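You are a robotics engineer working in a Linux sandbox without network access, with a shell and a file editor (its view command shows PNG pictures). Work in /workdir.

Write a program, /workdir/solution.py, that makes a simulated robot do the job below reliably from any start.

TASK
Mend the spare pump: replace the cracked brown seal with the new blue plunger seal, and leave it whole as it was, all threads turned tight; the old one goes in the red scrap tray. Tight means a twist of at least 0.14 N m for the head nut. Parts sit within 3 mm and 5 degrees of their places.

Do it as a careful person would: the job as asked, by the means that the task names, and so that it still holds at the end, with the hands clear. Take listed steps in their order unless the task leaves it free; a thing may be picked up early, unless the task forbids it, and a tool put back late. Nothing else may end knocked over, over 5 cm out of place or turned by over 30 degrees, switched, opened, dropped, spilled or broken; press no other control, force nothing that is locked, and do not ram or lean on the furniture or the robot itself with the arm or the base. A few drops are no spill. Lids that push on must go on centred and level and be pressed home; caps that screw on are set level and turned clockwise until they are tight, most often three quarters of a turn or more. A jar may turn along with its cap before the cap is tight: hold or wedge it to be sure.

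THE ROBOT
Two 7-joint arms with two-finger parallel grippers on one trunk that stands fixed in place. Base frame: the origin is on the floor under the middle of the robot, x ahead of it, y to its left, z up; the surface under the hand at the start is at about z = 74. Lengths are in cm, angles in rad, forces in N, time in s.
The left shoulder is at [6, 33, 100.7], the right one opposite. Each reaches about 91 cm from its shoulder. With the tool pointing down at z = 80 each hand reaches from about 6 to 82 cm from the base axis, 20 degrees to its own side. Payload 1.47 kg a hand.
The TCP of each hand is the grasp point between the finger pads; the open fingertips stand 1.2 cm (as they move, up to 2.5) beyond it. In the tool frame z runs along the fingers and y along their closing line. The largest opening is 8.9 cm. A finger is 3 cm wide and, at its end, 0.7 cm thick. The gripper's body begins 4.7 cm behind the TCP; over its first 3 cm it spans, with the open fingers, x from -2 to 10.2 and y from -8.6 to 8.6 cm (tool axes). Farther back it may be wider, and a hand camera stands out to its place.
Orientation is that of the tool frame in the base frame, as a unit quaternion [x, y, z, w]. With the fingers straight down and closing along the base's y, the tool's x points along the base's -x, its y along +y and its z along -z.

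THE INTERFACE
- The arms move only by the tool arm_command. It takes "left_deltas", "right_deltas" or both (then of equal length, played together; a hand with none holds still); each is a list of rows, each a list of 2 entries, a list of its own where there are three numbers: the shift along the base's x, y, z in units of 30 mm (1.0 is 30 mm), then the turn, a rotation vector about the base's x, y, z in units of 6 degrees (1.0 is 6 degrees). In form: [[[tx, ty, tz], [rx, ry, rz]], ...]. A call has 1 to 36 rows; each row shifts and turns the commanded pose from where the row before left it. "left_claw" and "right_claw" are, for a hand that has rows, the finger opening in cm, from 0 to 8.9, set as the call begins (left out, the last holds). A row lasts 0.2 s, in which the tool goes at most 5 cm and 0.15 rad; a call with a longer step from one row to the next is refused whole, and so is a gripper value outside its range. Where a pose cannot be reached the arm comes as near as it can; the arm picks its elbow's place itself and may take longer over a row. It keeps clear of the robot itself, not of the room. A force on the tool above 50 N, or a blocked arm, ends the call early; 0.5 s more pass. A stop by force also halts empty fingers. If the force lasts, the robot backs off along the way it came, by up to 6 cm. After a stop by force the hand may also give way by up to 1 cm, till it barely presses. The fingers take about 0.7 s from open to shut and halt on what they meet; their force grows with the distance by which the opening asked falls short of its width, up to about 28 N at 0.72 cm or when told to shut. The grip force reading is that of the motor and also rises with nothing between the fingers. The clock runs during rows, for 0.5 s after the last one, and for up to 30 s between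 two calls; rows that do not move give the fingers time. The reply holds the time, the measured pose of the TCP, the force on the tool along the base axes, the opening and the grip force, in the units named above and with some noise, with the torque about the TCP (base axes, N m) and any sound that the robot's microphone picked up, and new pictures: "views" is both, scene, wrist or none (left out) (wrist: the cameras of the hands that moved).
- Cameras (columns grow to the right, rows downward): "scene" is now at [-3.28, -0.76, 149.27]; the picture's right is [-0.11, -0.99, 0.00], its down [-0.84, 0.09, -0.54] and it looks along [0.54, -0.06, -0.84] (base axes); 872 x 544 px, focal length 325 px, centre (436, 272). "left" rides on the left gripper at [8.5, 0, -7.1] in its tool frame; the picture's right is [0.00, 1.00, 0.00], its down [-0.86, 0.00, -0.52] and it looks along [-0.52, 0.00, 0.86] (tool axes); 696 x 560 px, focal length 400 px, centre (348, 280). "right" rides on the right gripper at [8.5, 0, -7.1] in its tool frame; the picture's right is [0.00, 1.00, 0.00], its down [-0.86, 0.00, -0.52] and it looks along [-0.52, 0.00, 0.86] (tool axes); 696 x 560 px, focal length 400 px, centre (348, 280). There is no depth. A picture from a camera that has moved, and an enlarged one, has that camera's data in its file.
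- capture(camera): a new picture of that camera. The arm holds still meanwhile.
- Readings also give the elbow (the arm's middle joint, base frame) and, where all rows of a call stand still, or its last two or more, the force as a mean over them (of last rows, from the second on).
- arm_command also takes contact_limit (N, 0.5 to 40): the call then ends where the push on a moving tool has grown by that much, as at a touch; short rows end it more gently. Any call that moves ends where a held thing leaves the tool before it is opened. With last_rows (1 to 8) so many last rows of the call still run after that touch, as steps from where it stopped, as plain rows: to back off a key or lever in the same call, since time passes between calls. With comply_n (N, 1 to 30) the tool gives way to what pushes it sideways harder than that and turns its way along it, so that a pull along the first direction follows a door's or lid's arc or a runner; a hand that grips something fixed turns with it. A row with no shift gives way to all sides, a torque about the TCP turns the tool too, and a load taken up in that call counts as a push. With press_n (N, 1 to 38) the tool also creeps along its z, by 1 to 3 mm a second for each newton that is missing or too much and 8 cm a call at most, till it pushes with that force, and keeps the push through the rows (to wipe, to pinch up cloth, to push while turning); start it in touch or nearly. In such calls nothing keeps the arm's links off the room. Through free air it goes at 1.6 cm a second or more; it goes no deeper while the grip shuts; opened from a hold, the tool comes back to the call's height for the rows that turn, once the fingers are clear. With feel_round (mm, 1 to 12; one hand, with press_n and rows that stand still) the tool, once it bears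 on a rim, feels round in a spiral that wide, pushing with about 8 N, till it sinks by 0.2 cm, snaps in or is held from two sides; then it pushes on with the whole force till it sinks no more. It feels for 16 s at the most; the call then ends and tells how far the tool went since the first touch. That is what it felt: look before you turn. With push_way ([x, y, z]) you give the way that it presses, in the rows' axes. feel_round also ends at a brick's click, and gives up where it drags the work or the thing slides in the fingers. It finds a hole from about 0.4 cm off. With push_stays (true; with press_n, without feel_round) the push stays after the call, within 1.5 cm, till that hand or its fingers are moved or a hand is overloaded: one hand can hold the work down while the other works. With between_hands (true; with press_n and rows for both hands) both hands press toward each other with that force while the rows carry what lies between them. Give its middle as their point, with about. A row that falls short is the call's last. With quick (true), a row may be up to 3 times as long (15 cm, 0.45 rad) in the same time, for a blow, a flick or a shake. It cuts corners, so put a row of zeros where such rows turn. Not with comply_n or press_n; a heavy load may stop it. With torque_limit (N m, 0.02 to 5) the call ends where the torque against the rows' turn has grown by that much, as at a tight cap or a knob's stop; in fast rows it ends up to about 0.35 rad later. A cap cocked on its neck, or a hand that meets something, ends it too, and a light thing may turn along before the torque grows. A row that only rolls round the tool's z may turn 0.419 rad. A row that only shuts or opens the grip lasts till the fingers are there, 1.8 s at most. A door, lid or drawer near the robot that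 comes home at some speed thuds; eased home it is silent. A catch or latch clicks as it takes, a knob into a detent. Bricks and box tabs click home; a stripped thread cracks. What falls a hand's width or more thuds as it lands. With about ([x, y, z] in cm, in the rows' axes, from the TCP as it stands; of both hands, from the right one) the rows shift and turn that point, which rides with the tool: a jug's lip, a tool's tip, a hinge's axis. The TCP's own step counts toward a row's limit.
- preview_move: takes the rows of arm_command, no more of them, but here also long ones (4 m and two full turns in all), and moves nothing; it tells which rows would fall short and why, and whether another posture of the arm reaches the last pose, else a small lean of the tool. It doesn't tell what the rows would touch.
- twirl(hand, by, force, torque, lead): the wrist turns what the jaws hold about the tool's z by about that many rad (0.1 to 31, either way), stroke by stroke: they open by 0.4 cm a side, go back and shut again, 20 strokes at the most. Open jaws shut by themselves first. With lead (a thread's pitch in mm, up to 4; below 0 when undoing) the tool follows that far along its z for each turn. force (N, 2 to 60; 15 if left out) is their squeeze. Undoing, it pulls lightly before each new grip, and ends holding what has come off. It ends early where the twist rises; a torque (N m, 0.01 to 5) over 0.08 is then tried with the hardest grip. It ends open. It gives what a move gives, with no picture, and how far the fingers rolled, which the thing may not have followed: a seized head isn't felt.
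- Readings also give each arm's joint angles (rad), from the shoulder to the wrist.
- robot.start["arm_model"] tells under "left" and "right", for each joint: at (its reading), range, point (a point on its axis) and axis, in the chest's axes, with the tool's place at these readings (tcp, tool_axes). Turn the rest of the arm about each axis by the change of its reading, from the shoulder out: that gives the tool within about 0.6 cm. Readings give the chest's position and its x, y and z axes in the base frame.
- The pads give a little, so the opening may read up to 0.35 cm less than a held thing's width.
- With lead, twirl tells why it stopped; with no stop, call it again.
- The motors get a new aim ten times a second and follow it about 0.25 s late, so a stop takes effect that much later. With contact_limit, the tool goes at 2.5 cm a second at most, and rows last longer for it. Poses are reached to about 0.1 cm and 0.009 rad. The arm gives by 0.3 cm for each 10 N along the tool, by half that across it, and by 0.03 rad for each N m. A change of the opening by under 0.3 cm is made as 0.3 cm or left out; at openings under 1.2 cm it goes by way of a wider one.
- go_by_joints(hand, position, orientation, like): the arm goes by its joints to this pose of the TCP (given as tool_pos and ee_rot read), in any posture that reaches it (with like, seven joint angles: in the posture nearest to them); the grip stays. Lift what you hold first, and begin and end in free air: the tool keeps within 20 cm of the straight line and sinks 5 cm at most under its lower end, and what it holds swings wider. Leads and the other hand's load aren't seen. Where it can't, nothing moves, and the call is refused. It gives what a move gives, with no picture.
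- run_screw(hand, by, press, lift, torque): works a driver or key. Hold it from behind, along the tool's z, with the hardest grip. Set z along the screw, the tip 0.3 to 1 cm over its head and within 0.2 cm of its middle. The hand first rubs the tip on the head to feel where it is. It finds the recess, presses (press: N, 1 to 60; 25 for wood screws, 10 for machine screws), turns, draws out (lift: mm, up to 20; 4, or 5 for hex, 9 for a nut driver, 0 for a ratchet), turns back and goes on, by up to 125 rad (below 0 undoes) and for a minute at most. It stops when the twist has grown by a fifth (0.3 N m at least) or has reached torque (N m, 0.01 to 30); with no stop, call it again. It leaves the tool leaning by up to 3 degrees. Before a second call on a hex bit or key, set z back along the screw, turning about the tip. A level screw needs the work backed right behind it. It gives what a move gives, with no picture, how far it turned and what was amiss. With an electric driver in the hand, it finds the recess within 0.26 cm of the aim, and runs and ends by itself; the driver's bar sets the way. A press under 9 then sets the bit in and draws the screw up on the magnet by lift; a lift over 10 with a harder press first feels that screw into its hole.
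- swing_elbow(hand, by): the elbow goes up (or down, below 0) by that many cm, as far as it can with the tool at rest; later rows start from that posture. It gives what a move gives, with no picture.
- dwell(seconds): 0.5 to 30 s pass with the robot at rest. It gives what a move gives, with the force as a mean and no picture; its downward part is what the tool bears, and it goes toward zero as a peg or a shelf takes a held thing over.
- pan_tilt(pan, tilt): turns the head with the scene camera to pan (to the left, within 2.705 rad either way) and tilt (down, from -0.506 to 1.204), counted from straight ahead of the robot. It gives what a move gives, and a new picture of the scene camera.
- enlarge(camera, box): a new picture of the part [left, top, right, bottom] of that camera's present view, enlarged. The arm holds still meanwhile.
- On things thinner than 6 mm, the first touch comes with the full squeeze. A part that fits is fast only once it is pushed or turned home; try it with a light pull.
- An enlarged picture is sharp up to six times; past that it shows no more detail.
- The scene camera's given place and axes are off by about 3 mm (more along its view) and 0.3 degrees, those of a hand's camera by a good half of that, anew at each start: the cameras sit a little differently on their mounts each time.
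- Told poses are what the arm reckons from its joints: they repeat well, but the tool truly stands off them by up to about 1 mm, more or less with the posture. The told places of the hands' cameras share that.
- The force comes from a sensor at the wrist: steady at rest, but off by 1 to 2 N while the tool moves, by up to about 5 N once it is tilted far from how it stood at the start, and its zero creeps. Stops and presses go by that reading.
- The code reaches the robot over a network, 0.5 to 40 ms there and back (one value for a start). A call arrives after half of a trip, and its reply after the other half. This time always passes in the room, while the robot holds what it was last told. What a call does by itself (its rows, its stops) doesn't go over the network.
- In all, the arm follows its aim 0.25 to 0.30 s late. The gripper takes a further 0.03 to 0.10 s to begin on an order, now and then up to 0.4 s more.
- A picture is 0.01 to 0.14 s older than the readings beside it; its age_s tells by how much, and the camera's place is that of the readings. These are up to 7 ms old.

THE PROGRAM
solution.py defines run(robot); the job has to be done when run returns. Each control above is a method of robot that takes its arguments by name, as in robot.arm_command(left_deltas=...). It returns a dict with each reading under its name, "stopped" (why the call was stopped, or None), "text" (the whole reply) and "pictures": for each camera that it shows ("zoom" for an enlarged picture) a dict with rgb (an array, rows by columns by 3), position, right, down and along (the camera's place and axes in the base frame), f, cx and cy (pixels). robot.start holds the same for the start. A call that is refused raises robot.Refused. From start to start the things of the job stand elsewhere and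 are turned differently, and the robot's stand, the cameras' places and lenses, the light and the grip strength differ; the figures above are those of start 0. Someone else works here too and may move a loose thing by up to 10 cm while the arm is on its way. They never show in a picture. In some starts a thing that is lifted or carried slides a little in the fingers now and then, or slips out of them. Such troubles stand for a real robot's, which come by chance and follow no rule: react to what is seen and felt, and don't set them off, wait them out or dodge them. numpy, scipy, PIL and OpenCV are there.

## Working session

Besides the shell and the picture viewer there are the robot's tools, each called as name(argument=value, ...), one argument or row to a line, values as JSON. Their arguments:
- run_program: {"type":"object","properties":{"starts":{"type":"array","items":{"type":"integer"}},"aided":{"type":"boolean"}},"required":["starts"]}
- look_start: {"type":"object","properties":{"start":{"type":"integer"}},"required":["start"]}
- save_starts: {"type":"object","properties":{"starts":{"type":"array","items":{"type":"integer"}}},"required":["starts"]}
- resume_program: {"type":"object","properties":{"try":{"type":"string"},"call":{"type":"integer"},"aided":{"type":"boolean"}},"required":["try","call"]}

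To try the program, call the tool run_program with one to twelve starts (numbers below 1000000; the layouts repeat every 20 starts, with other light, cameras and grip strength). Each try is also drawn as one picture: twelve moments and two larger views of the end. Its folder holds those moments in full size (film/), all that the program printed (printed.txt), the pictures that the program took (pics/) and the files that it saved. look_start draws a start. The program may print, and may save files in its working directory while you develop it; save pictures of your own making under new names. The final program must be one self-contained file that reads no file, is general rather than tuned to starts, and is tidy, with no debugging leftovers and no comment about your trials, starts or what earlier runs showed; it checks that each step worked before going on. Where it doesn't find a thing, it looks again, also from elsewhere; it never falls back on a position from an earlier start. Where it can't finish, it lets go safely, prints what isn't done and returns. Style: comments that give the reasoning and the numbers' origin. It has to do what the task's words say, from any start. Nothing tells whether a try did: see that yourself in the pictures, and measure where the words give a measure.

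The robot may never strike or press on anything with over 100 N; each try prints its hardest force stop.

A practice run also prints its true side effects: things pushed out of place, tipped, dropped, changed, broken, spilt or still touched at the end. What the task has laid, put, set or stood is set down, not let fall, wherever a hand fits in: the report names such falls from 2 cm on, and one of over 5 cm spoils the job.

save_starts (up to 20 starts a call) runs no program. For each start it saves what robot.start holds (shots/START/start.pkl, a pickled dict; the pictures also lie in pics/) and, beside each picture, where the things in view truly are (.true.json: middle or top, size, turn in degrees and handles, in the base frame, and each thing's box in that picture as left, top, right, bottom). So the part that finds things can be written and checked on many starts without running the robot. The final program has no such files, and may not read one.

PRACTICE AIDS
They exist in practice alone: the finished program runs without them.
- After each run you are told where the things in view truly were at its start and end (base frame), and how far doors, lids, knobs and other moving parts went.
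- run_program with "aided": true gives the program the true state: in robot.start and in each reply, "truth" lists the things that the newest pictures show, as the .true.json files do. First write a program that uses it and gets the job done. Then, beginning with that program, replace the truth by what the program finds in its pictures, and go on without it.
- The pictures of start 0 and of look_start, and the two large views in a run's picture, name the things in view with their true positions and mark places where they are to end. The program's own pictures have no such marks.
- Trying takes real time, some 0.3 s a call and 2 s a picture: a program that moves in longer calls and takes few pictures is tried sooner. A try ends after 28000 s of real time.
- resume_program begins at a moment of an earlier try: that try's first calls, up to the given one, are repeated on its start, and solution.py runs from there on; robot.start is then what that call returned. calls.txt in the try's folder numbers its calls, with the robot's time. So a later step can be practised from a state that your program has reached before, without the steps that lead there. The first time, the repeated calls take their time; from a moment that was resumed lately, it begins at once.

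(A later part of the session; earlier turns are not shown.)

```bash
cd /workdir && sed -n 1321,1746p solution.py
```

```text
    # ----- fitting a held thing

    def check_hold(self, hand):
        """Look whether the load has slid in the fingers. Till it has, its pose as taken is the more exact."""
        thing, view = hand.load, hand.look()
        tool, held = hand.tool, hand.held
        if thing.small:
            square = Pose(held.at, tool.R @ attitude(ORIGIN) @ turn(thing.period / 2))
            pose = scan(view, thing.held_shape, [square], 1, tool.R)
            if pose.match < 0.25 or norm(pose.at - held.at) > 0.28 or not thing.has_colour(view, pose):
                raise Trouble(f'{thing.name} has slid in the fingers')
            return
        # Between flat pads a thing can only slide along them and turn about the closing line.
        guesses = [tool.carrying(Pose(ORIGIN, turn(0, pitch))).carrying(hand.hold) for pitch in np.arange(-12, 12.1, 1)]
        rough = scan(view, thing.shape, guesses, 1.2, tool.R[:, [0, 2, 1]])
        pose = fit(view, thing.shape, rough, (0.15, 0.02, 0.15, 0.1, 1.5, 0.1), tool.R, tool.at)
        if pose.match < 0.3:
            raise Trouble(f'{thing.name} is not to be made out in the fingers')
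        if norm(pose.place(thing.corners) - held.place(thing.corners), axis=1).max() > 0.3:
            hand.hold = tool.relative(pose)

    def over(self, hand, goal, height, near_yaw=None):
        """The TCP and the angles that have the load `height` over its goal."""
        pose = Pose(goal.at + UP * height, goal.R).carrying(hand.hold.relative(Pose(ORIGIN)))
        return pose.at, angles_of(pose.R, hand.angles[0] if near_yaw is None else near_yaw)

    def line_up(self, hand, goal, height, near_yaw):
        self.travel(hand, *self.over(hand, goal, height, near_yaw))
        self.check_hold(hand)

    def line_up_small(self, hand, at, height):
        """The same for a nut or seal, whose turn is free; returns the goal."""
        angles = self.slanted(hand)
        goal = Pose(at, attitude(angles) @ hand.hold.R)
        self.line_up(hand, goal, height, angles[0])
        return goal

    def height_over(self, hand, goal):
        return hand.held.at[2] - goal.at[2]

    def ease_down(self, hand, goal, rim, play):
        """Lower the load to its goal, into a fit that begins `rim` above that and leaves `play` all round.

        Where it stands on the rim, it is raised and tried a little aside, in a sunflower's pattern
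        that leaves no gap as wide as the play. Where it rubs farther in, the hand leans on it and
        gives way to the push from the side.
        """
        offsets = [turn(137.5 * k) @ [0.7 * play * math.sqrt(k), 0, 0] for k in range(1, 61)]
        hand.go(*self.over(hand, goal, rim + 0.8), pace=0.5, touch=4)
        hand.rest()
        free, rubs = hand.force, 0
        while offsets and rubs < 6:
            hand.shift(-UP * (self.height_over(hand, goal) + 0.25), pace=0.15, touch=4)
            height = self.height_over(hand, goal)
            # What stays just short of its goal is there, and has slid down in the fingers.
            if height < 0.27 or (rubs >= 3 and height < min(1, rim - 0.3)):
                return
            if height > rim + 0.4:
                hand.shift(UP * 1.5, pace=0.5)
                raise Trouble(f'{hand.load.name} touches down too early; it may have slid in the fingers')
            if height < rim - 0.3:
                rubs += 1
                hand.shift(-UP * 0.2)
                # The arm gives 0.015 cm for each N from the side.
                hand.shift(np.append(np.clip(0.03 * (hand.force - free)[:2], -0.1, 0.1), 0.2))
            else:
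                hand.shift(UP * 0.5, pace=0.5)
                hand.go(*self.over(hand, Pose(goal.at + offsets.pop(0), goal.R), self.height_over(hand, goal)))
        raise Trouble(f'{hand.load.name} does not go down into its place')

    # ----- taking it apart

    def remove_nut(self, k):
        hand, nut = self.fitter, self.nuts[k]
        pose = self.nut_on(k)
        if pose is None:
            nut.lost = True
            return self.park(self.take(nut, self.studs[k].at + UP * HOVER))
        self.close_over(hand, nut, pose)
        for _ in range(6):
            stopped = hand.twirl(by=-31, lead=-PITCH)
            if 'come off' in stopped:
                break
            if 'nothing' in stopped:
                raise Trouble('the fingers lost the nut')
        else:
            raise Trouble('the nut does not come off')
        hand.note_load(nut, Pose([0, 0, fingertips(1.3) + 0.25], attitude(ORIGIN) @ turn(30)))
        hand.shift(UP * 2.2, pace=0.5)
        hand.raise_elbow()
        self.park(hand)

    def close_over(self, hand, nut, pose):
        """Bring the open fingers down beside the flats of a nut on its stud."""
        nut.pose = pose
        angles = hand.angles + [wrap(pose.yaw + 30 - hand.angles[0], 60), 0, 0]
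        hand.go(np.append(pose.at[:2], hand.aim[2]), angles)
        at = pose.at + UP * (fingertips(1.3) + 0.23)
        if hand.go(at, pace=0.5, touch=5) and hand.aim[2] > at[2] + 0.3:
            raise Trouble('the fingers met something on the way to a nut')

    def remove_stack(self):
        hand, stack = self.fitter, self.stack
        pose = self.stack_on_pump()
        if pose is None:
            return self.hunt(stack)
        stack.pose = pose
        hand.claw(6.5)
        angles = np.array([hand.angles[0] + wrap(pose.yaw - hand.angles[0], 180), 0, 0])
        self.grasp(hand, stack, pose.at + UP * (fingertips(4.2) + 0.7), angles)
        # It weighs 10 N; much more than that means that it has caught on the studs.
        self.lift(hand, STUD_TOP + 1.8, 25)
        self.park(hand)

    def find_old_seal(self):
        for x in PLUNGERS[::-1]:
            self.old_seal.pose = self.seal_on(self.plunger_view(self.fitter, x), self.old_seal, x)
            if self.old_seal.pose:
                self.plunger = x
                return
        raise Trouble('neither plunger shows a brown seal')

    def pull_off(self, hand, seal, pose):
        """From the place where `plunger_view` leaves the hand."""
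        seal.pose = pose
        self.grasp(hand, seal, pose.at + UP * (fingertips(2.15) + 0.23), hand.angles)
        self.lift(hand, PLUNGER_TOP + 1)

    def scrap_old_seal(self):
        seal, tray, over = self.old_seal, self.tray, self.on_pump(self.plunger, 11).at
        hand = next((hand for hand in self.hands if hand.reaches(over, tray.middle + UP * 11)), self.fitter)
        on_pump = norm((seal.middle - over)[:2]) < 3
        pose = on_pump and self.seal_on(self.plunger_view(hand, self.plunger), seal, self.plunger)
        if pose:
            self.pull_off(hand, seal, pose)
        else:
            hand = self.take(seal, tray.middle + UP * 11)
        for _ in range(5):
            above = tray.middle + UP * 11
            if not hand.reaches(above):
                self.park(hand, self.hand_for(above))
                hand = self.take(seal, above)
            angles = np.array([np.clip(hand.angles[0], hand.facing(above) - 90, hand.facing(above) + 90), 0, 0])
            self.travel(hand, above - UP * 3, angles, stay_clear=True)
            if not self.see(hand.look(), tray, 25):
                self.hunt(tray)
            elif norm((tray.middle - hand.aim)[:2]) < 3:
                break
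        self.set_down(hand, tray.pose.at + UP * TRAY_FLOOR, hand.angles)
        view = hand.look()
        seen = self.see(view, tray) and self.see(view, seal, 9)
        if not seen or (abs(tray.pose.local(seal.middle)[:2]) > tray.size[:2] / 2 - 0.5).any():
            raise Trouble('the brown seal is not in the tray')

    # ----- putting it together

    def fit_new_seal(self):
        hand, seal, seat = self.fitter, self.new_seal, self.on_pump(self.plunger)
        if norm((seal.middle - seat.at)[:2]) > 1:
            hand = self.take(seal, seat.at + UP * 11)
            self.slip_over_plunger(hand, seat)
        view = self.plunger_view(hand, self.plunger)
        pose = self.seal_on(view, seal, self.plunger)
        if pose is None:
            cocked = Pose(seat.at + UP * (PLUNGER_TOP - 0.7))
            if not seal.has_colour(view, cocked):
                self.hunt(seal)
                raise Trouble('the blue seal has fallen off its plunger')
            # Pressed down askew it would only wedge, so it comes off again, in a firmer grip.
            light, seal.squeeze = seal.squeeze, 1.8
            try:
                self.pull_off(hand, seal, cocked)
            finally:
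                seal.squeeze = light
            raise Trouble('the blue seal has caught on the end of its plunger')
        # Press it home with a fingertip on each side of the plunger, and feel how high it stands.
        hand.go(pose.at + UP * (PLUNGER_TOP + 0.5 + fingertips(1.5)), pace=1)
        hand.claw(1.5)
        hand.go(pose.at + UP * (0.7 + fingertips(1.5)), pace=0.15, touch=8)
        proud = hand.tool.at[2] - fingertips(1.5) - seat.at[2] - seal.size[2]
        hand.shift(UP * 3, pace=1)
        if proud > 0.25:
            raise Trouble('the blue seal is not home on its plunger')
        seal.pose = pose

    def slip_over_plunger(self, hand, seat):
        """The bore leaves 0.4 mm all round, so the plunger is measured just as the seal was."""
        view = self.plunger_view(hand, self.plunger)
        plunger = fit(view, PLUNGER_SHAPE, scan(view, PLUNGER_SHAPE, [seat], 0.3), LEVEL_PLAY)
        if plunger.match < 0.35:
            raise Trouble('the bare plunger is not to be seen')
        goal = self.line_up_small(hand, plunger.at, PLUNGER_TOP + 1.6)
        hand.go(*self.over(hand, goal, PLUNGER_TOP + 0.3), pace=0.4)
        # The squeezed bore drags with up to 5 N, and the light grip may slide down the seal. Once it
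        # is over the plunger's end that does no harm: let go, it springs round and is loose.
        with contextlib.suppress(Dropped):
            hand.go(*self.over(hand, goal, 0.05), pace=0.15, touch=11)
        self.release(hand, seat)

    def replace_stack(self):
        stack, seat = self.stack, self.on_pump(0)
        if norm((stack.middle - seat.at)[:2]) < 3:
            pose = self.stack_on_pump()
            if pose and pose.at[2] - seat.at[2] < 0.15:
                return
            self.remove_stack()
        hand = self.take(stack, *[self.on_pump(x, 12).at for x in STUDS])
        self.line_up(hand, seat, STUD_TOP + 1.6, hand.facing(seat.at))
        self.ease_down(hand, seat, STUD_TOP, 0.08)
        self.release(hand, seat)
        hand.shift(UP * HOVER)
        pose = self.stack_on_pump()
        if pose is None or norm(pose.at - seat.at) > 0.2:
            raise Trouble('the head is not down on its seat')

    def replace_nut(self, k):
        hand, nut, seat = self.fitter, self.nuts[k], self.studs[k]
        pose = norm((nut.middle - seat.at)[:2]) < 1.5 and self.nut_on(k)
        if pose:
            self.close_over(hand, nut, pose)
        else:
            hand = self.take(nut, *[self.on_pump(x, 12).at for x in STUDS])
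            rim = STUD_TOP - HEAD_TOP - THREAD
            self.ease_down(hand, self.line_up_small(hand, seat.at + UP * THREAD, rim + 1.6), rim, 0.07)
            hand.load, nut.pose = None, seat
        for _ in range(5):
            if hand.twirl(by=31, lead=PITCH, torque=FINGER_TIGHT):
                hand.twirl(by=7, lead=PITCH, torque=1.5 * FINGER_TIGHT)  # in case a rub passed for the seat
                break
        hand.claw(3)
        hand.shift(UP * 3.5, pace=1)
        hand.raise_elbow()
        pose = self.nut_on(k)
        if pose is None or pose.at[2] - seat.at[2] > 0.3:
            raise Trouble('a head nut has not run down')
        nut.pose, nut.lost = Pose(seat.at, pose.R), False

    # ----- the wrench

    def find_wrench(self, hand):
        """Measure the stand and the wrench in it, which may lean by a degree or two; False if it is empty."""
        stand, wrench, handle = self.stand, self.wrench, self.wrench.shape[:1]
        self.travel(hand, stand.pose.at + UP * 19, np.array([180 + wrap(stand.pose.yaw + 90, 180), 0, 0]), WIDE)
        view = hand.look()
        guesses = [stand.pose.carrying(Pose(UP * STAND_FLOOR, turn(yaw))) for yaw in range(-30, 31, 3)]
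        seen = fit(view, handle, scan(view, handle, guesses, 2), LEVEL_PLAY)
        there = seen.match > 0.4 and wrench.has_colour(view, seen)
        if there:
            view.hide(seen.place(handle[0].corners * [1.05, 1.3, 1]))  # or its edge passes for the stand's
        pose = settle(view, stand, [stand.pose.carrying(Pose(ORIGIN, turn(yaw))) for yaw in (-3, 0, 3)], 2)
        if pose is None:
            raise Trouble('the wrench stand is not to be seen')
        stand.pose, foot = pose, pose.at + UP * STAND_FLOOR
        if there:
            wrench.pose = Pose(foot, Rotation.from_rotvec(np.cross(UP, seen.at - foot) / HANDLE).as_matrix() @ seen.R)
        return there

    def recover_wrench(self, hand):
        """After a fall, find the wrench and stand it on its socket where that hand can take it."""
        for _ in range(4):
            self.hunt(self.wrench)
            if not self.wrench.lying:
                return
            self.park(self.pick(self.wrench, self.hands[::-1])[0], hand)
        raise Trouble('the fallen wrench could not be stood up')

    def take_wrench(self, hand):
        """By the handle, with the hand leaning 40 degrees: upright it would not reach the far nut."""
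        wrench = self.wrench
        if not self.find_wrench(hand):
            self.recover_wrench(hand)
        handy = hand.facing(wrench.pose.at) - 55
        angles = np.array([handy + wrap(wrench.pose.yaw - handy, 180), 40, 0])
        along = attitude(angles)[:, 2]
        handle = wrench.pose.place(UP * HANDLE)
        # The jaws set it upright across the closing line, so they go over its foot.
        across = attitude(angles)[:, 1]
        handle -= across * ((handle - wrench.pose.at) @ across)
        self.travel(hand, handle - 6 * along, angles, 4)
        if hand.go(handle - HANDLE_DEPTH * along, pace=0.5, touch=5):
            raise Trouble('the fingers met something on the way to the wrench')
        self.shut_on(hand, wrench, wrench.pose.place(UP * HANDLE), 1.6)
        self.lift(hand, STAND_TOP + 1)

    def measure_wrench(self, hand, view):
        """Between the pads the wrench can sag and swivel; a side force of 3 N swivels it.

        The camera sees the handle end on. That end is found first, then the swivel about it that
        puts the socket where the picture has it. A slide toward the camera hardly shows, so after
        more than a small sag the wrench has to be taken afresh.
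        """
        shape, held, grip = self.wrench.shape, hand.held, UP * HANDLE
        end = grip + [3.7 * np.sign(held.local(view.camera.at)[0]), 0, 0]
        upward, across = held.R[:, [2, 1]] * [1, 0.1], held.R[:, [1, 1]] / 2
        rough = scan(view, shape[:1], [held.pitched(angle, grip) for angle in range(-6, 7, 3)], 1.5, upward)
        rough = scan(view, shape[2:], [rough.pitched(angle, end) for angle in np.arange(-10, 10, 0.2)], 0.2, across)
        pose = fit(view, shape, rough, (0.03, 0.05, 0.3, 0.3, 2, 0.3), rough.R, rough.place(grip))
        if pose.match < 0.4:
            raise Trouble('the wrench is not to be made out in the fingers')
        hand.hold = hand.tool.relative(pose)
        if norm(hand.hold.place(grip) - [0, 0, HANDLE_DEPTH]) > 0.6:
            raise Trouble('the wrench has slid in the fingers')

    def dock(self, hand, target, yaw, period, depth, rim):
        """Lower the socket over a nut or into the stand, in a turn that fits and leaves room to tighten."""
        def goal(at, yaw):
            ahead = hand.held.yaw - hand.angles[0]
            # Leaning so, the wrist turns freely between yaws of 20 and 100.
            return Pose(at + UP * depth, turn(ahead + 70 + wrap(yaw - ahead - 70, period)))

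        # From a little aside and back, this hand's camera sees the target past the socket.
        rough = goal(target.pose.at, yaw)
        aside = attitude([self.over(hand, rough, 0, 70)[1][0], 0, 0]) @ [1.5, 2.5, 0]
        self.travel(hand, *self.over(hand, Pose(rough.at + aside, rough.R), rim + 2, 70))
        view = hand.look()
        self.measure_wrench(hand, view)
        guesses = [target.pose.carrying(Pose(ORIGIN, turn(step))) for step in range(-12, 13, 3)]
        pose = fit(view, target.shape, scan(view, target.shape, guesses, 0.6), LEVEL_PLAY)
        if pose.match < 0.45:
            raise Trouble(f'{target.name} is not to be seen from the wrench')
        exact = goal(pose.at, yaw + wrap(pose.yaw - target.pose.yaw, 60))
        hand.go(*self.over(hand, exact, rim + 1.7))
        self.ease_down(hand, exact, rim, 0.05)

    def tighten(self, k):
        hand, nut = self.hands[1], self.nuts[k]
        if hand.load is None:
            self.take_wrench(hand)
        for _ in range(3):
            self.dock(hand, nut, nut.pose.yaw, 60, 0, nut.size[2])
            hand.shift(UP * 0.15)
            tip = hand.hold.at
            free, twist = hand.twist_about(tip), 0
            while twist < TIGHT and hand.angles[0] > 22:
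                hand.swivel(-4, tip)
                twist = hand.twist_about(tip) - free
            nut.pose = Pose(nut.pose.at, turn(hand.held.yaw + 4))
            hand.swivel(4, tip)  # within the socket's play, to free it
            self.lift(hand, nut.size[2] + 1.7)
            if twist >= TIGHT:
                return
        raise Trouble('the nut does not get tight')

    def return_wrench(self):
        hand = self.hands[1]
        if hand.load is None:
            if self.find_wrench(hand):
                return
            self.take_wrench(hand)
        self.dock(hand, self.stand, self.stand.pose.yaw, 180, STAND_FLOOR, STAND_TOP - STAND_FLOOR)
        self.release(hand, hand.held)
        hand.shift(-5 * attitude(hand.angles)[:, 2], pace=1)
        if not self.find_wrench(hand):
            raise Trouble('the wrench is not back in its stand')

    # ----- all of it

    def regroup(self, trouble):
        """After a mishap: note where a dropped thing fell, and get the hands empty and free of the work."""
        for hand in self.hands:
            thing = hand.load
            if isinstance(trouble, Stuck):
                hand.unwind()
            if thing and isinstance(trouble, Dropped):
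                fallen, hand.load, thing.lost = hand.held, None, True
                thing.pose = Pose(np.append(fallen.at[:2], self.room(thing).floor(fallen.at)[0]), turn(fallen.yaw))
            elif thing:
                self.park(hand)
            elif norm(hand.aim - hand.home[0]) > 1:
                hand.claw(max(hand.opening, 3))
                hand.shift(UP * 3, pace=1)

    def insist(self, step, *arguments):
        for _ in range(7):
            try:
                return step(*arguments)
            except Trouble as first:
                trouble = first
            for _ in range(3):
                try:
                    self.regroup(trouble)
                    break
                except Trouble as further:
                    trouble = further
        raise trouble

    def leave(self):
        """Set down whatever is still held, if need be right where it is, and take the hands away."""
        for hand in self.hands:
            with contextlib.suppress(Trouble, self.robot.Refused):
                if hand.load:
                    self.park(hand)
            with contextlib.suppress(Trouble, self.robot.Refused):
                if hand.load:
                    hand.shift(UP * (TABLE - hand.held.at[2]), pace=0.3, touch=5)
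                    self.release(hand, hand.held)
                self.retire(hand)

    def steps(self):
        return [('finding the things', self.survey),
                ('measuring the pump', self.measure_pump),
                ('undoing the first nut', self.remove_nut, 0),
                ('undoing the second nut', self.remove_nut, 1),
                ('lifting the head off', self.remove_stack),
                ('finding the brown seal', self.find_old_seal),
                ('scrapping the brown seal', self.scrap_old_seal),
                ('fitting the blue seal', self.fit_new_seal),
                ('putting the head back', self.replace_stack),
                ('running the first nut down', self.replace_nut, 1),
                ('running the second nut down', self.replace_nut, 0),
                ('tightening the first nut', self.tighten, 1),
                ('tightening the second nut', self.tighten, 0),
                ('putting the wrench back', self.return_wrench)]


def run(robot):
    job = Job(robot)
    steps = job.steps()
    try:
        while steps:
            job.insist(*steps[0][1:])
            steps.pop(0)
        print('The pump is mended.')
    except (Trouble, robot.Refused) as trouble:
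        print(f'Stopped, as {trouble}. Not done: ' + ', '.join(step[0] for step in steps) + '.')
    job.leave()
```

run_program(
  starts=[304,305,306,307,308,309,310,311,312,313,314,315],
)

```text
start 304: the program ran to its end; ended at 1084 s after 374 calls; force stops 0; side effects: none; picture: runs/045_start304/film.png
truly, at the start (base frame, cm): blue plunger seal middle [22.3, -8.7, 74.5], turned -116.0 degrees; seal case middle [46.5, 5.0, 83.4], turned -90.0 degrees; brass pump head middle [46.5, 5.0, 86.2], turned -90.0 degrees; head nut middle [46.5, 10.6, 87.8], turned -90.0 degrees; head nut middle [46.5, -0.6, 87.8], turned -90.0 degrees; red scrap tray top [34.2, -26.2, 74.4], turned 150.0 degrees; tee socket wrench middle [47.0, -28.0, 79.5], turned -90.0 degrees; red scrap tray middle [34.2, -26.2, 75.3], turned 150.0 degrees
truly, at the end (base frame, cm): seal case middle [46.5, 5.0, 83.4], turned -90.0 degrees; brass pump head middle [46.5, 5.0, 86.2], turned -90.0 degrees; head nut middle [46.5, 10.6, 87.8], turned -108.0 degrees; head nut middle [46.5, -0.6, 87.8], turned -166.0 degrees; cracked brown seal middle [34.3, -26.2, 74.9], turned -89.0 degrees; red scrap tray top [34.2, -26.3, 74.4], turned 150.0 degrees; tee socket wrench middle [47.0, -28.0, 79.5], turned -90.0 degrees; red scrap tray middle [34.2, -26.3, 75.3], turned 150.0 degrees
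The pump is mended.

start 305: the program ran to its end; ended at 1032 s after 343 calls; force stops 0; side effects: none; picture: runs/045_start305/film.png
truly, at the start (base frame, cm): blue plunger seal middle [28.8, -17.5, 74.5], turned 115.0 degrees; seal case middle [46.5, 5.0, 83.4], turned -90.0 degrees; brass pump head middle [46.5, 5.0, 86.2], turned -90.0 degrees; head nut middle [46.5, 10.6, 87.8], turned -90.0 degrees; head nut middle [46.5, -0.6, 87.8], turned -90.0 degrees; red scrap tray top [31.0, -31.0, 74.4], turned -90.0 degrees; tee socket wrench middle [47.0, -28.0, 79.5], turned -90.0 degrees; red scrap tray middle [31.0, -31.0, 75.3], turned -90.0 degrees
truly, at the end (base frame, cm): seal case middle [46.5, 5.0, 83.4], turned -90.0 degrees; brass pump head middle [46.5, 5.0, 86.2], turned -90.0 degrees; head nut middle [46.5, 10.6, 87.8], turned -104.0 degrees; head nut middle [46.5, -0.6, 87.8], turned -163.0 degrees; cracked brown seal middle [29.8, -31.0, 74.9], turned -91.0 degrees; red scrap tray top [29.3, -31.1, 74.4], turned -92.0 degrees; red scrap tray middle [29.3, -31.1, 75.3], turned -92.0 degrees; tee socket wrench middle [42.1, -25.4, 75.0], turned -49.0 degrees
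Stopped, as there is no room to take the tee wrench. Not done: tightening the first nut, tightening the second nut, putting the wrench back.

start 306: the program ran to its end; ended at 1042 s after 348 calls; force stops 0; side effects: none; picture: runs/045_start306/film.png
truly, at the start (base frame, cm): blue plunger seal middle [40.1, -15.2, 74.5], turned 161.0 degrees; seal case middle [51.5, 5.0, 83.4], turned -90.0 degrees; brass pump head middle [51.5, 5.0, 86.2], turned -90.0 degrees; head nut middle [51.5, 10.6, 87.8], turned -90.0 degrees; head nut middle [51.5, -0.6, 87.8], turned -90.0 degrees; red scrap tray top [36.0, -31.0, 74.4], turned -90.0 degrees; tee socket wrench middle [52.0, -28.0, 79.5], turned -90.0 degrees; red scrap tray middle [36.0, -31.0, 75.3], turned -90.0 degrees; pump leaflet middle [73.1, 3.3, 87.3], turned -74.0 degrees
truly, at the end (base frame, cm): seal case middle [51.5, 5.0, 83.4], turned -90.0 degrees; brass pump head middle [51.5, 5.0, 86.2], turned -90.0 degrees; head nut middle [51.5, 10.6, 87.8], turned -113.0 degrees; head nut middle [51.5, -0.6, 87.8], turned -172.0 degrees; cracked brown seal middle [36.0, -31.1, 74.9], turned -117.0 degrees; red scrap tray top [36.0, -31.0, 74.4], turned -90.0 degrees; red scrap tray middle [36.0, -31.0, 75.3], turned -90.0 degrees; tee socket wrench middle [52.0, -28.0, 79.5], turned -90.0 degrees
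The pump is mended.

start 307: the program ran to its end; ended at 1039 s after 344 calls; force stops 0; side effects: none; picture: runs/045_start307/film.png
truly, at the start (base frame, cm): blue plunger seal middle [35.7, -8.6, 74.5], turned -90.0 degrees; seal case middle [46.5, 10.0, 83.4], turned -90.0 degrees; brass pump head middle [46.5, 10.0, 86.2], turned -90.0 degrees; head nut middle [46.5, 15.6, 87.8], turned -90.0 degrees; head nut middle [46.5, 4.4, 87.8], turned -90.0 degrees; red scrap tray top [31.8, -21.3, 74.4], turned -129.0 degrees; tee socket wrench middle [47.0, -23.0, 79.5], turned -90.0 degrees; red scrap tray middle [31.8, -21.3, 75.3], turned -129.0 degrees
truly, at the end (base frame, cm): seal case middle [46.5, 10.0, 83.4], turned -90.0 degrees; brass pump head middle [46.5, 10.1, 86.2], turned -90.0 degrees; head nut middle [46.5, 15.6, 87.8], turned -114.0 degrees; head nut middle [46.5, 4.4, 87.8], turned -175.0 degrees; cracked brown seal middle [31.9, -21.1, 74.9], turned -89.0 degrees; red scrap tray top [31.8, -21.3, 74.4], turned -129.0 degrees; tee socket wrench middle [47.0, -23.0, 79.5], turned -90.0 degrees; red scrap tray middle [31.8, -21.3, 75.3], turned -129.0 degrees
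The pump is mended.

start 308: the program ran to its end; ended at 1067 s after 349 calls; force stops 0; side effects: none; picture: runs/045_start308/film.png
truly, at the start (base frame, cm): seal case middle [51.5, 0.0, 83.4], turned -90.0 degrees; brass pump head middle [51.5, 0.0, 86.2], turned -90.0 degrees; head nut middle [51.5, 5.6, 87.8], turned -90.0 degrees; head nut middle [51.5, -5.6, 87.8], turned -90.0 degrees; red scrap tray top [32.7, -31.8, 74.4], turned 60.0 degrees; tee socket wrench middle [52.0, -33.0, 79.5], turned -90.0 degrees; red scrap tray middle [32.7, -31.8, 75.3], turned 60.0 degrees
truly, at the end (base frame, cm): seal case middle [51.5, 0.0, 83.4], turned -90.0 degrees; brass pump head middle [51.5, 0.0, 86.2], turned -90.0 degrees; head nut middle [51.5, 5.6, 87.8], turned -114.0 degrees; head nut middle [51.5, -5.6, 87.8], turned -175.0 degrees; cracked brown seal middle [32.7, -31.7, 74.9], turned -89.0 degrees; red scrap tray top [32.7, -31.8, 74.4], turned 60.0 degrees; red scrap tray middle [32.7, -31.8, 75.3], turned 60.0 degrees; tee socket wrench middle [52.0, -33.1, 79.5], turned -90.0 degrees
The pump is mended.

start 309: the program ran to its end; ended at 1039 s after 342 calls; force stops 0; side effects: none; picture: runs/045_start309/film.png
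truly, at the start (base frame, cm): blue plunger seal middle [43.7, -8.1, 74.5], turned -177.0 degrees; seal case middle [61.5, 10.0, 83.4], turned -90.0 degrees; brass pump head middle [61.5, 10.0, 86.2], turned -90.0 degrees; head nut middle [61.5, 15.6, 87.8], turned -90.0 degrees; head nut middle [61.5, 4.4, 87.8], turned -90.0 degrees; red scrap tray top [45.6, -19.3, 74.4], turned -146.0 degrees; red scrap tray middle [45.6, -19.3, 75.3], turned -146.0 degrees; tee socket wrench middle [62.0, -23.0, 79.5], turned -90.0 degrees
truly, at the end (base frame, cm): seal case middle [61.5, 10.0, 83.4], turned -90.0 degrees; brass pump head middle [61.5, 10.0, 86.2], turned -90.0 degrees; head nut middle [61.5, 15.6, 87.8], turned -109.0 degrees; head nut middle [61.5, 4.4, 87.8], turned -169.0 degrees; cracked brown seal middle [45.8, -19.3, 74.9], turned -89.0 degrees; red scrap tray top [45.6, -19.3, 74.4], turned -146.0 degrees
The pump is mended.

start 310: the program ran to its end; ended at 1119 s after 405 calls; force stops 0; side effects: none; picture: runs/045_start310/film.png
truly, at the start (base frame, cm): blue plunger seal middle [33.9, 3.3, 74.5], turned -145.0 degrees; seal case middle [46.5, 15.0, 83.4], turned -90.0 degrees; brass pump head middle [46.5, 15.0, 86.2], turned -90.0 degrees; head nut middle [46.5, 20.6, 87.8], turned -90.0 degrees; head nut middle [46.5, 9.4, 87.8], turned -90.0 degrees; red scrap tray top [29.2, -13.2, 74.4], turned 34.0 degrees; tee socket wrench middle [47.0, -18.0, 79.5], turned -90.0 degrees; red scrap tray middle [29.2, -13.2, 75.3], turned 34.0 degrees; pump leaflet middle [69.3, 6.0, 87.3], turned -107.0 degrees
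truly, at the end (base frame, cm): seal case middle [46.5, 15.0, 83.4], turned -90.0 degrees; brass pump head middle [46.5, 15.0, 86.2], turned -90.0 degrees; head nut middle [46.5, 20.6, 87.8], turned -112.0 degrees; head nut middle [46.5, 9.4, 87.8], turned -173.0 degrees; cracked brown seal middle [29.3, -13.2, 74.9], turned -89.0 degrees; red scrap tray top [29.2, -13.3, 74.4], turned 33.0 degrees; tee socket wrench middle [47.0, -18.0, 79.5], turned -90.0 degrees
The pump is mended.

start 311: the program ran to its end; ended at 1061 s after 357 calls; force stops 0; side effects: none; picture: runs/045_start311/film.png
truly, at the start (base frame, cm): blue plunger seal middle [62.5, -13.5, 74.5], turned -10.0 degrees; seal case middle [46.5, 5.0, 83.4], turned -90.0 degrees; brass pump head middle [46.5, 5.0, 86.2], turned -90.0 degrees; head nut middle [46.5, 10.6, 87.8], turned -90.0 degrees; head nut middle [46.5, -0.6, 87.8], turned -90.0 degrees; red scrap tray top [31.0, -31.0, 74.4], turned -90.0 degrees; tee socket wrench middle [47.0, -28.0, 79.5], turned -90.0 degrees; red scrap tray middle [31.0, -31.0, 75.3], turned -90.0 degrees
truly, at the end (base frame, cm): seal case middle [46.5, 5.0, 83.4], turned -90.0 degrees; brass pump head middle [46.5, 5.0, 86.2], turned -90.0 degrees; head nut middle [46.5, 10.6, 87.8], turned -112.0 degrees; head nut middle [46.5, -0.6, 87.8], turned -172.0 degrees; cracked brown seal middle [31.1, -31.0, 74.9], turned -89.0 degrees; red scrap tray top [31.0, -31.0, 74.4], turned -90.0 degrees; red scrap tray middle [31.0, -31.0, 75.3], turned -90.0 degrees; tee socket wrench middle [47.0, -28.1, 79.5], turned -90.0 degrees
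The pump is mended.

start 312: the program ran to its end; ended at 1088 s after 359 calls; force stops 0; side effects: none; picture: runs/045_start312/film.png
truly, at the start (base frame, cm): blue plunger seal middle [37.0, -6.0, 74.5], turned 177.0 degrees; seal case middle [56.5, 0.0, 83.4], turned -90.0 degrees; brass pump head middle [56.5, 0.0, 86.2], turned -90.0 degrees; head nut middle [56.5, 5.6, 87.8], turned -90.0 degrees; head nut middle [56.5, -5.6, 87.8], turned -90.0 degrees; red scrap tray top [38.8, -23.3, 74.4], turned -177.0 degrees; tee socket wrench middle [57.0, -33.0, 79.5], turned -90.0 degrees; red scrap tray middle [38.8, -23.3, 75.3], turned -177.0 degrees
truly, at the end (base frame, cm): seal case middle [56.5, 0.0, 83.4], turned -90.0 degrees; brass pump head middle [56.5, 0.0, 86.2], turned -90.0 degrees; head nut middle [56.5, 5.6, 87.8], turned -113.0 degrees; head nut middle [56.5, -5.6, 87.8], turned -170.0 degrees; cracked brown seal middle [38.8, -23.4, 74.9], turned -88.0 degrees; red scrap tray top [38.8, -23.3, 74.4], turned -177.0 degrees; red scrap tray middle [38.8, -23.3, 75.3], turned -177.0 degrees; tee socket wrench middle [57.0, -33.1, 79.5], turned -90.0 degrees
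The pump is mended.

start 313: the program ran to its end; ended at 1053 s after 341 calls; force stops 0; side effects: none; picture: runs/045_start313/film.png
truly, at the start (base frame, cm): blue plunger seal middle [38.1, 4.9, 74.5], turned -115.0 degrees; seal case middle [51.5, 10.0, 83.4], turned -90.0 degrees; brass pump head middle [51.5, 10.0, 86.2], turned -90.0 degrees; head nut middle [51.5, 15.6, 87.8], turned -90.0 degrees; head nut middle [51.5, 4.4, 87.8], turned -90.0 degrees; red scrap tray top [33.2, -16.1, 74.4], turned -109.0 degrees; tee socket wrench middle [52.0, -23.0, 79.5], turned -90.0 degrees; red scrap tray middle [33.2, -16.1, 75.3], turned -109.0 degrees; pump leaflet middle [71.4, 1.1, 87.3], turned -88.0 degrees
truly, at the end (base frame, cm): seal case middle [51.5, 10.0, 83.4], turned -90.0 degrees; brass pump head middle [51.5, 10.0, 86.2], turned -90.0 degrees; head nut middle [51.5, 15.6, 87.8], turned -173.0 degrees; head nut middle [51.5, 4.4, 87.8], turned -175.0 degrees; cracked brown seal middle [33.2, -16.1, 74.9], turned -90.0 degrees; red scrap tray top [33.2, -16.1, 74.4], turned -109.0 degrees; tee socket wrench middle [52.0, -23.0, 79.5], turned -90.0 degrees
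The pump is mended.

start 314: the program ran to its end; ended at 1035 s after 331 calls; force stops 0; side effects: none; picture: runs/045_start314/film.png
truly, at the start (base frame, cm): blue plunger seal middle [38.9, -32.3, 74.5], turned -98.0 degrees; seal case middle [46.5, 0.0, 83.4], turned -90.0 degrees; brass pump head middle [46.5, 0.0, 86.2], turned -90.0 degrees; head nut middle [46.5, 5.6, 87.8], turned -90.0 degrees; head nut middle [46.5, -5.6, 87.8], turned -90.0 degrees; red scrap tray top [28.4, -10.2, 74.4], turned 147.0 degrees; tee socket wrench middle [47.0, -33.0, 79.5], turned -90.0 degrees; red scrap tray middle [28.4, -10.2, 75.3], turned 147.0 degrees; pump leaflet middle [70.8, 4.7, 87.3], turned -85.0 degrees
truly, at the end (base frame, cm): seal case middle [46.5, 0.0, 83.4], turned -90.0 degrees; brass pump head middle [46.5, 0.0, 86.2], turned -90.0 degrees; head nut middle [46.5, 5.6, 87.8], turned -107.0 degrees; head nut middle [46.5, -5.6, 87.8], turned -177.0 degrees; cracked brown seal middle [28.5, -10.1, 74.9], turned -90.0 degrees; red scrap tray top [28.4, -10.2, 74.4], turned 147.0 degrees; tee socket wrench middle [47.0, -33.1, 79.5], turned -90.0 degrees
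The pump is mended.

start 315: the program ran to its end; ended at 1054 s after 370 calls; force stops 0; side effects: none; picture: runs/045_start315/film.png
truly, at the start (base frame, cm): blue plunger seal middle [37.7, 15.5, 74.5], turned -90.0 degrees; seal case middle [51.5, 15.0, 83.4], turned -90.0 degrees; brass pump head middle [51.5, 15.0, 86.2], turned -90.0 degrees; head nut middle [51.5, 20.6, 87.8], turned -90.0 degrees; head nut middle [51.5, 9.4, 87.8], turned -90.0 degrees; red scrap tray top [33.0, -7.8, 74.4], turned -134.0 degrees; red scrap tray middle [33.0, -7.8, 75.3], turned -134.0 degrees; tee socket wrench middle [52.0, -18.0, 79.5], turned -90.0 degrees
truly, at the end (base frame, cm): seal case middle [51.5, 15.1, 83.4], turned -90.0 degrees; brass pump head middle [51.5, 15.1, 86.2], turned -90.0 degrees; head nut middle [51.5, 20.6, 87.8], turned -54.0 degrees; head nut middle [51.5, 9.4, 87.8], turned -173.0 degrees; cracked brown seal middle [33.1, -7.7, 74.9], turned -77.0 degrees; red scrap tray top [33.0, -7.8, 74.4], turned -134.0 degrees
The pump is mended.
```

View /workdir/runs/045_start305/film.png

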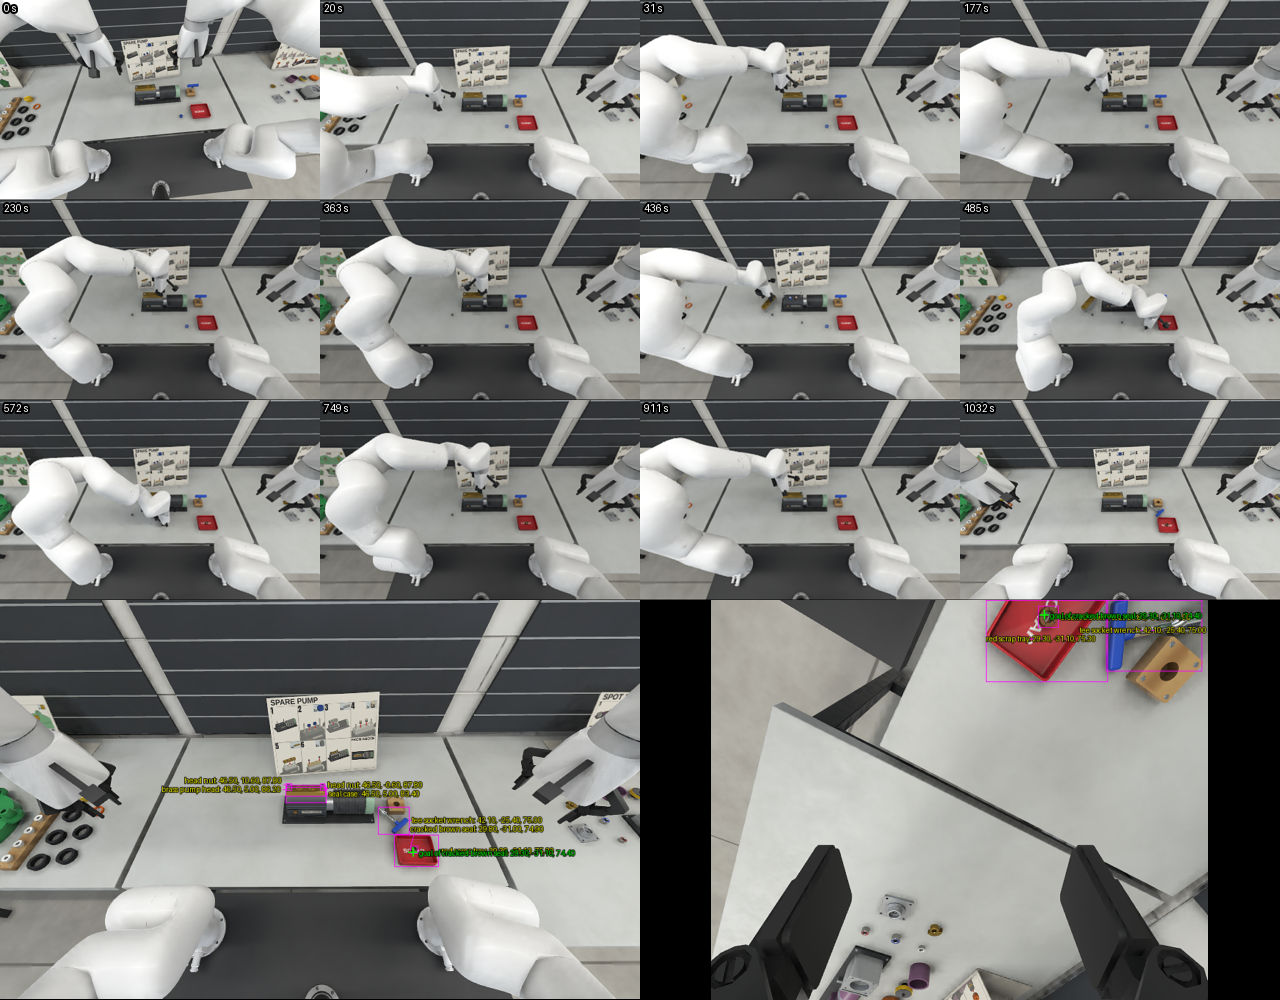

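```bash
cd /workdir; ls runs/045_start305 runs/045_start305/pics | tail -50; tail -90 runs/045_start305/calls.txt | cut -c1-200
```

```text
156_zoom.json
156_zoom.png
163_left.json
163_left.png
174_zoom.json
174_zoom.png
189_left.json
189_left.png
198_left.json
198_left.png
214_left.json
214_left.png
219_left.json
219_left.png
231_left.json
231_left.png
250_zoom.json
250_zoom.png
254_left.json
254_left.png
265_left.json
265_left.png
282_zoom.json
282_zoom.png
288_right.json
288_right.png
304_right.json
304_right.png
309_right.json
309_right.png
316_right.json
316_right.png
320_right.json
320_right.png
327_right.json
327_right.png
331_right.json
331_right.png
338_right.json
338_right.png
342_right.json
342_right.png
349_right.json
349_right.png
354_right.json
354_right.png
361_right.json
361_right.png
365_right.json
365_right.png
254 925.0 s preview_move
255 927.3 s arm_command
256 928.4 s dwell
257 928.4 s enlarge
258 928.6 s preview_move
259 932.6 s arm_command
260 932.7 s preview_move
261 936.8 s arm_command
262 937.8 s dwell
263 937.9 s capture
264 940.0 s arm_command
265 940.1 s preview_move
266 943.8 s arm_command
267 945.0 s arm_command
268 945.0 s preview_move
269 947.7 s arm_command
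270 948.9 s arm_command
271 948.9 s preview_move
272 951.0 s arm_command
273 951.1 s preview_move
274 952.5 s arm_command
275 953.8 s arm_command
276 953.9 s preview_move
277 957.6 s arm_command
278 958.6 s dwell
279 958.7 s capture
280 959.8 s preview_move
281 961.5 s arm_command
282 962.5 s dwell
283 962.6 s capture
284 969.4 s arm_command
285 969.5 s preview_move
286 971.2 s arm_command
287 971.3 s preview_move
288 973.0 s arm_command
289 974.0 s dwell
290 974.0 s capture
291 975.2 s preview_move
292 976.5 s arm_command
293 977.5 s dwell
294 977.5 s capture
295 981.1 s arm_command
296 981.1 s preview_move
297 982.8 s arm_command
298 982.9 s preview_move
299 984.5 s arm_command
300 985.5 s dwell
301 985.5 s capture
302 986.5 s preview_move
303 987.9 s arm_command
304 988.9 s dwell
305 988.9 s capture
306 992.4 s arm_command
307 992.4 s preview_move
308 994.1 s arm_command
309 994.2 s preview_move
310 995.8 s arm_command
311 996.8 s dwell
312 996.8 s capture
313 997.7 s preview_move
314 999.0 s arm_command
315 1000.1 s dwell
316 1000.1 s capture
317 1003.6 s arm_command
318 1003.6 s preview_move
319 1005.4 s arm_command
320 1005.4 s preview_move
321 1007.0 s arm_command
322 1008.0 s dwell
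323 1008.0 s capture
324 1009.1 s preview_move
325 1010.5 s arm_command
326 1011.5 s dwell
327 1011.5 s capture
328 1014.6 s arm_command
329 1014.6 s preview_move
330 1016.4 s arm_command
331 1016.5 s preview_move
332 1018.0 s arm_command
333 1019.0 s dwell
334 1019.0 s capture
335 1020.1 s preview_move
336 1021.5 s arm_command
337 1022.5 s dwell
338 1022.5 s capture
339 1026.2 s arm_command
340 1026.2 s preview_move
341 1027.9 s arm_command
342 1028.0 s preview_move
343 1032.0 s arm_command
```

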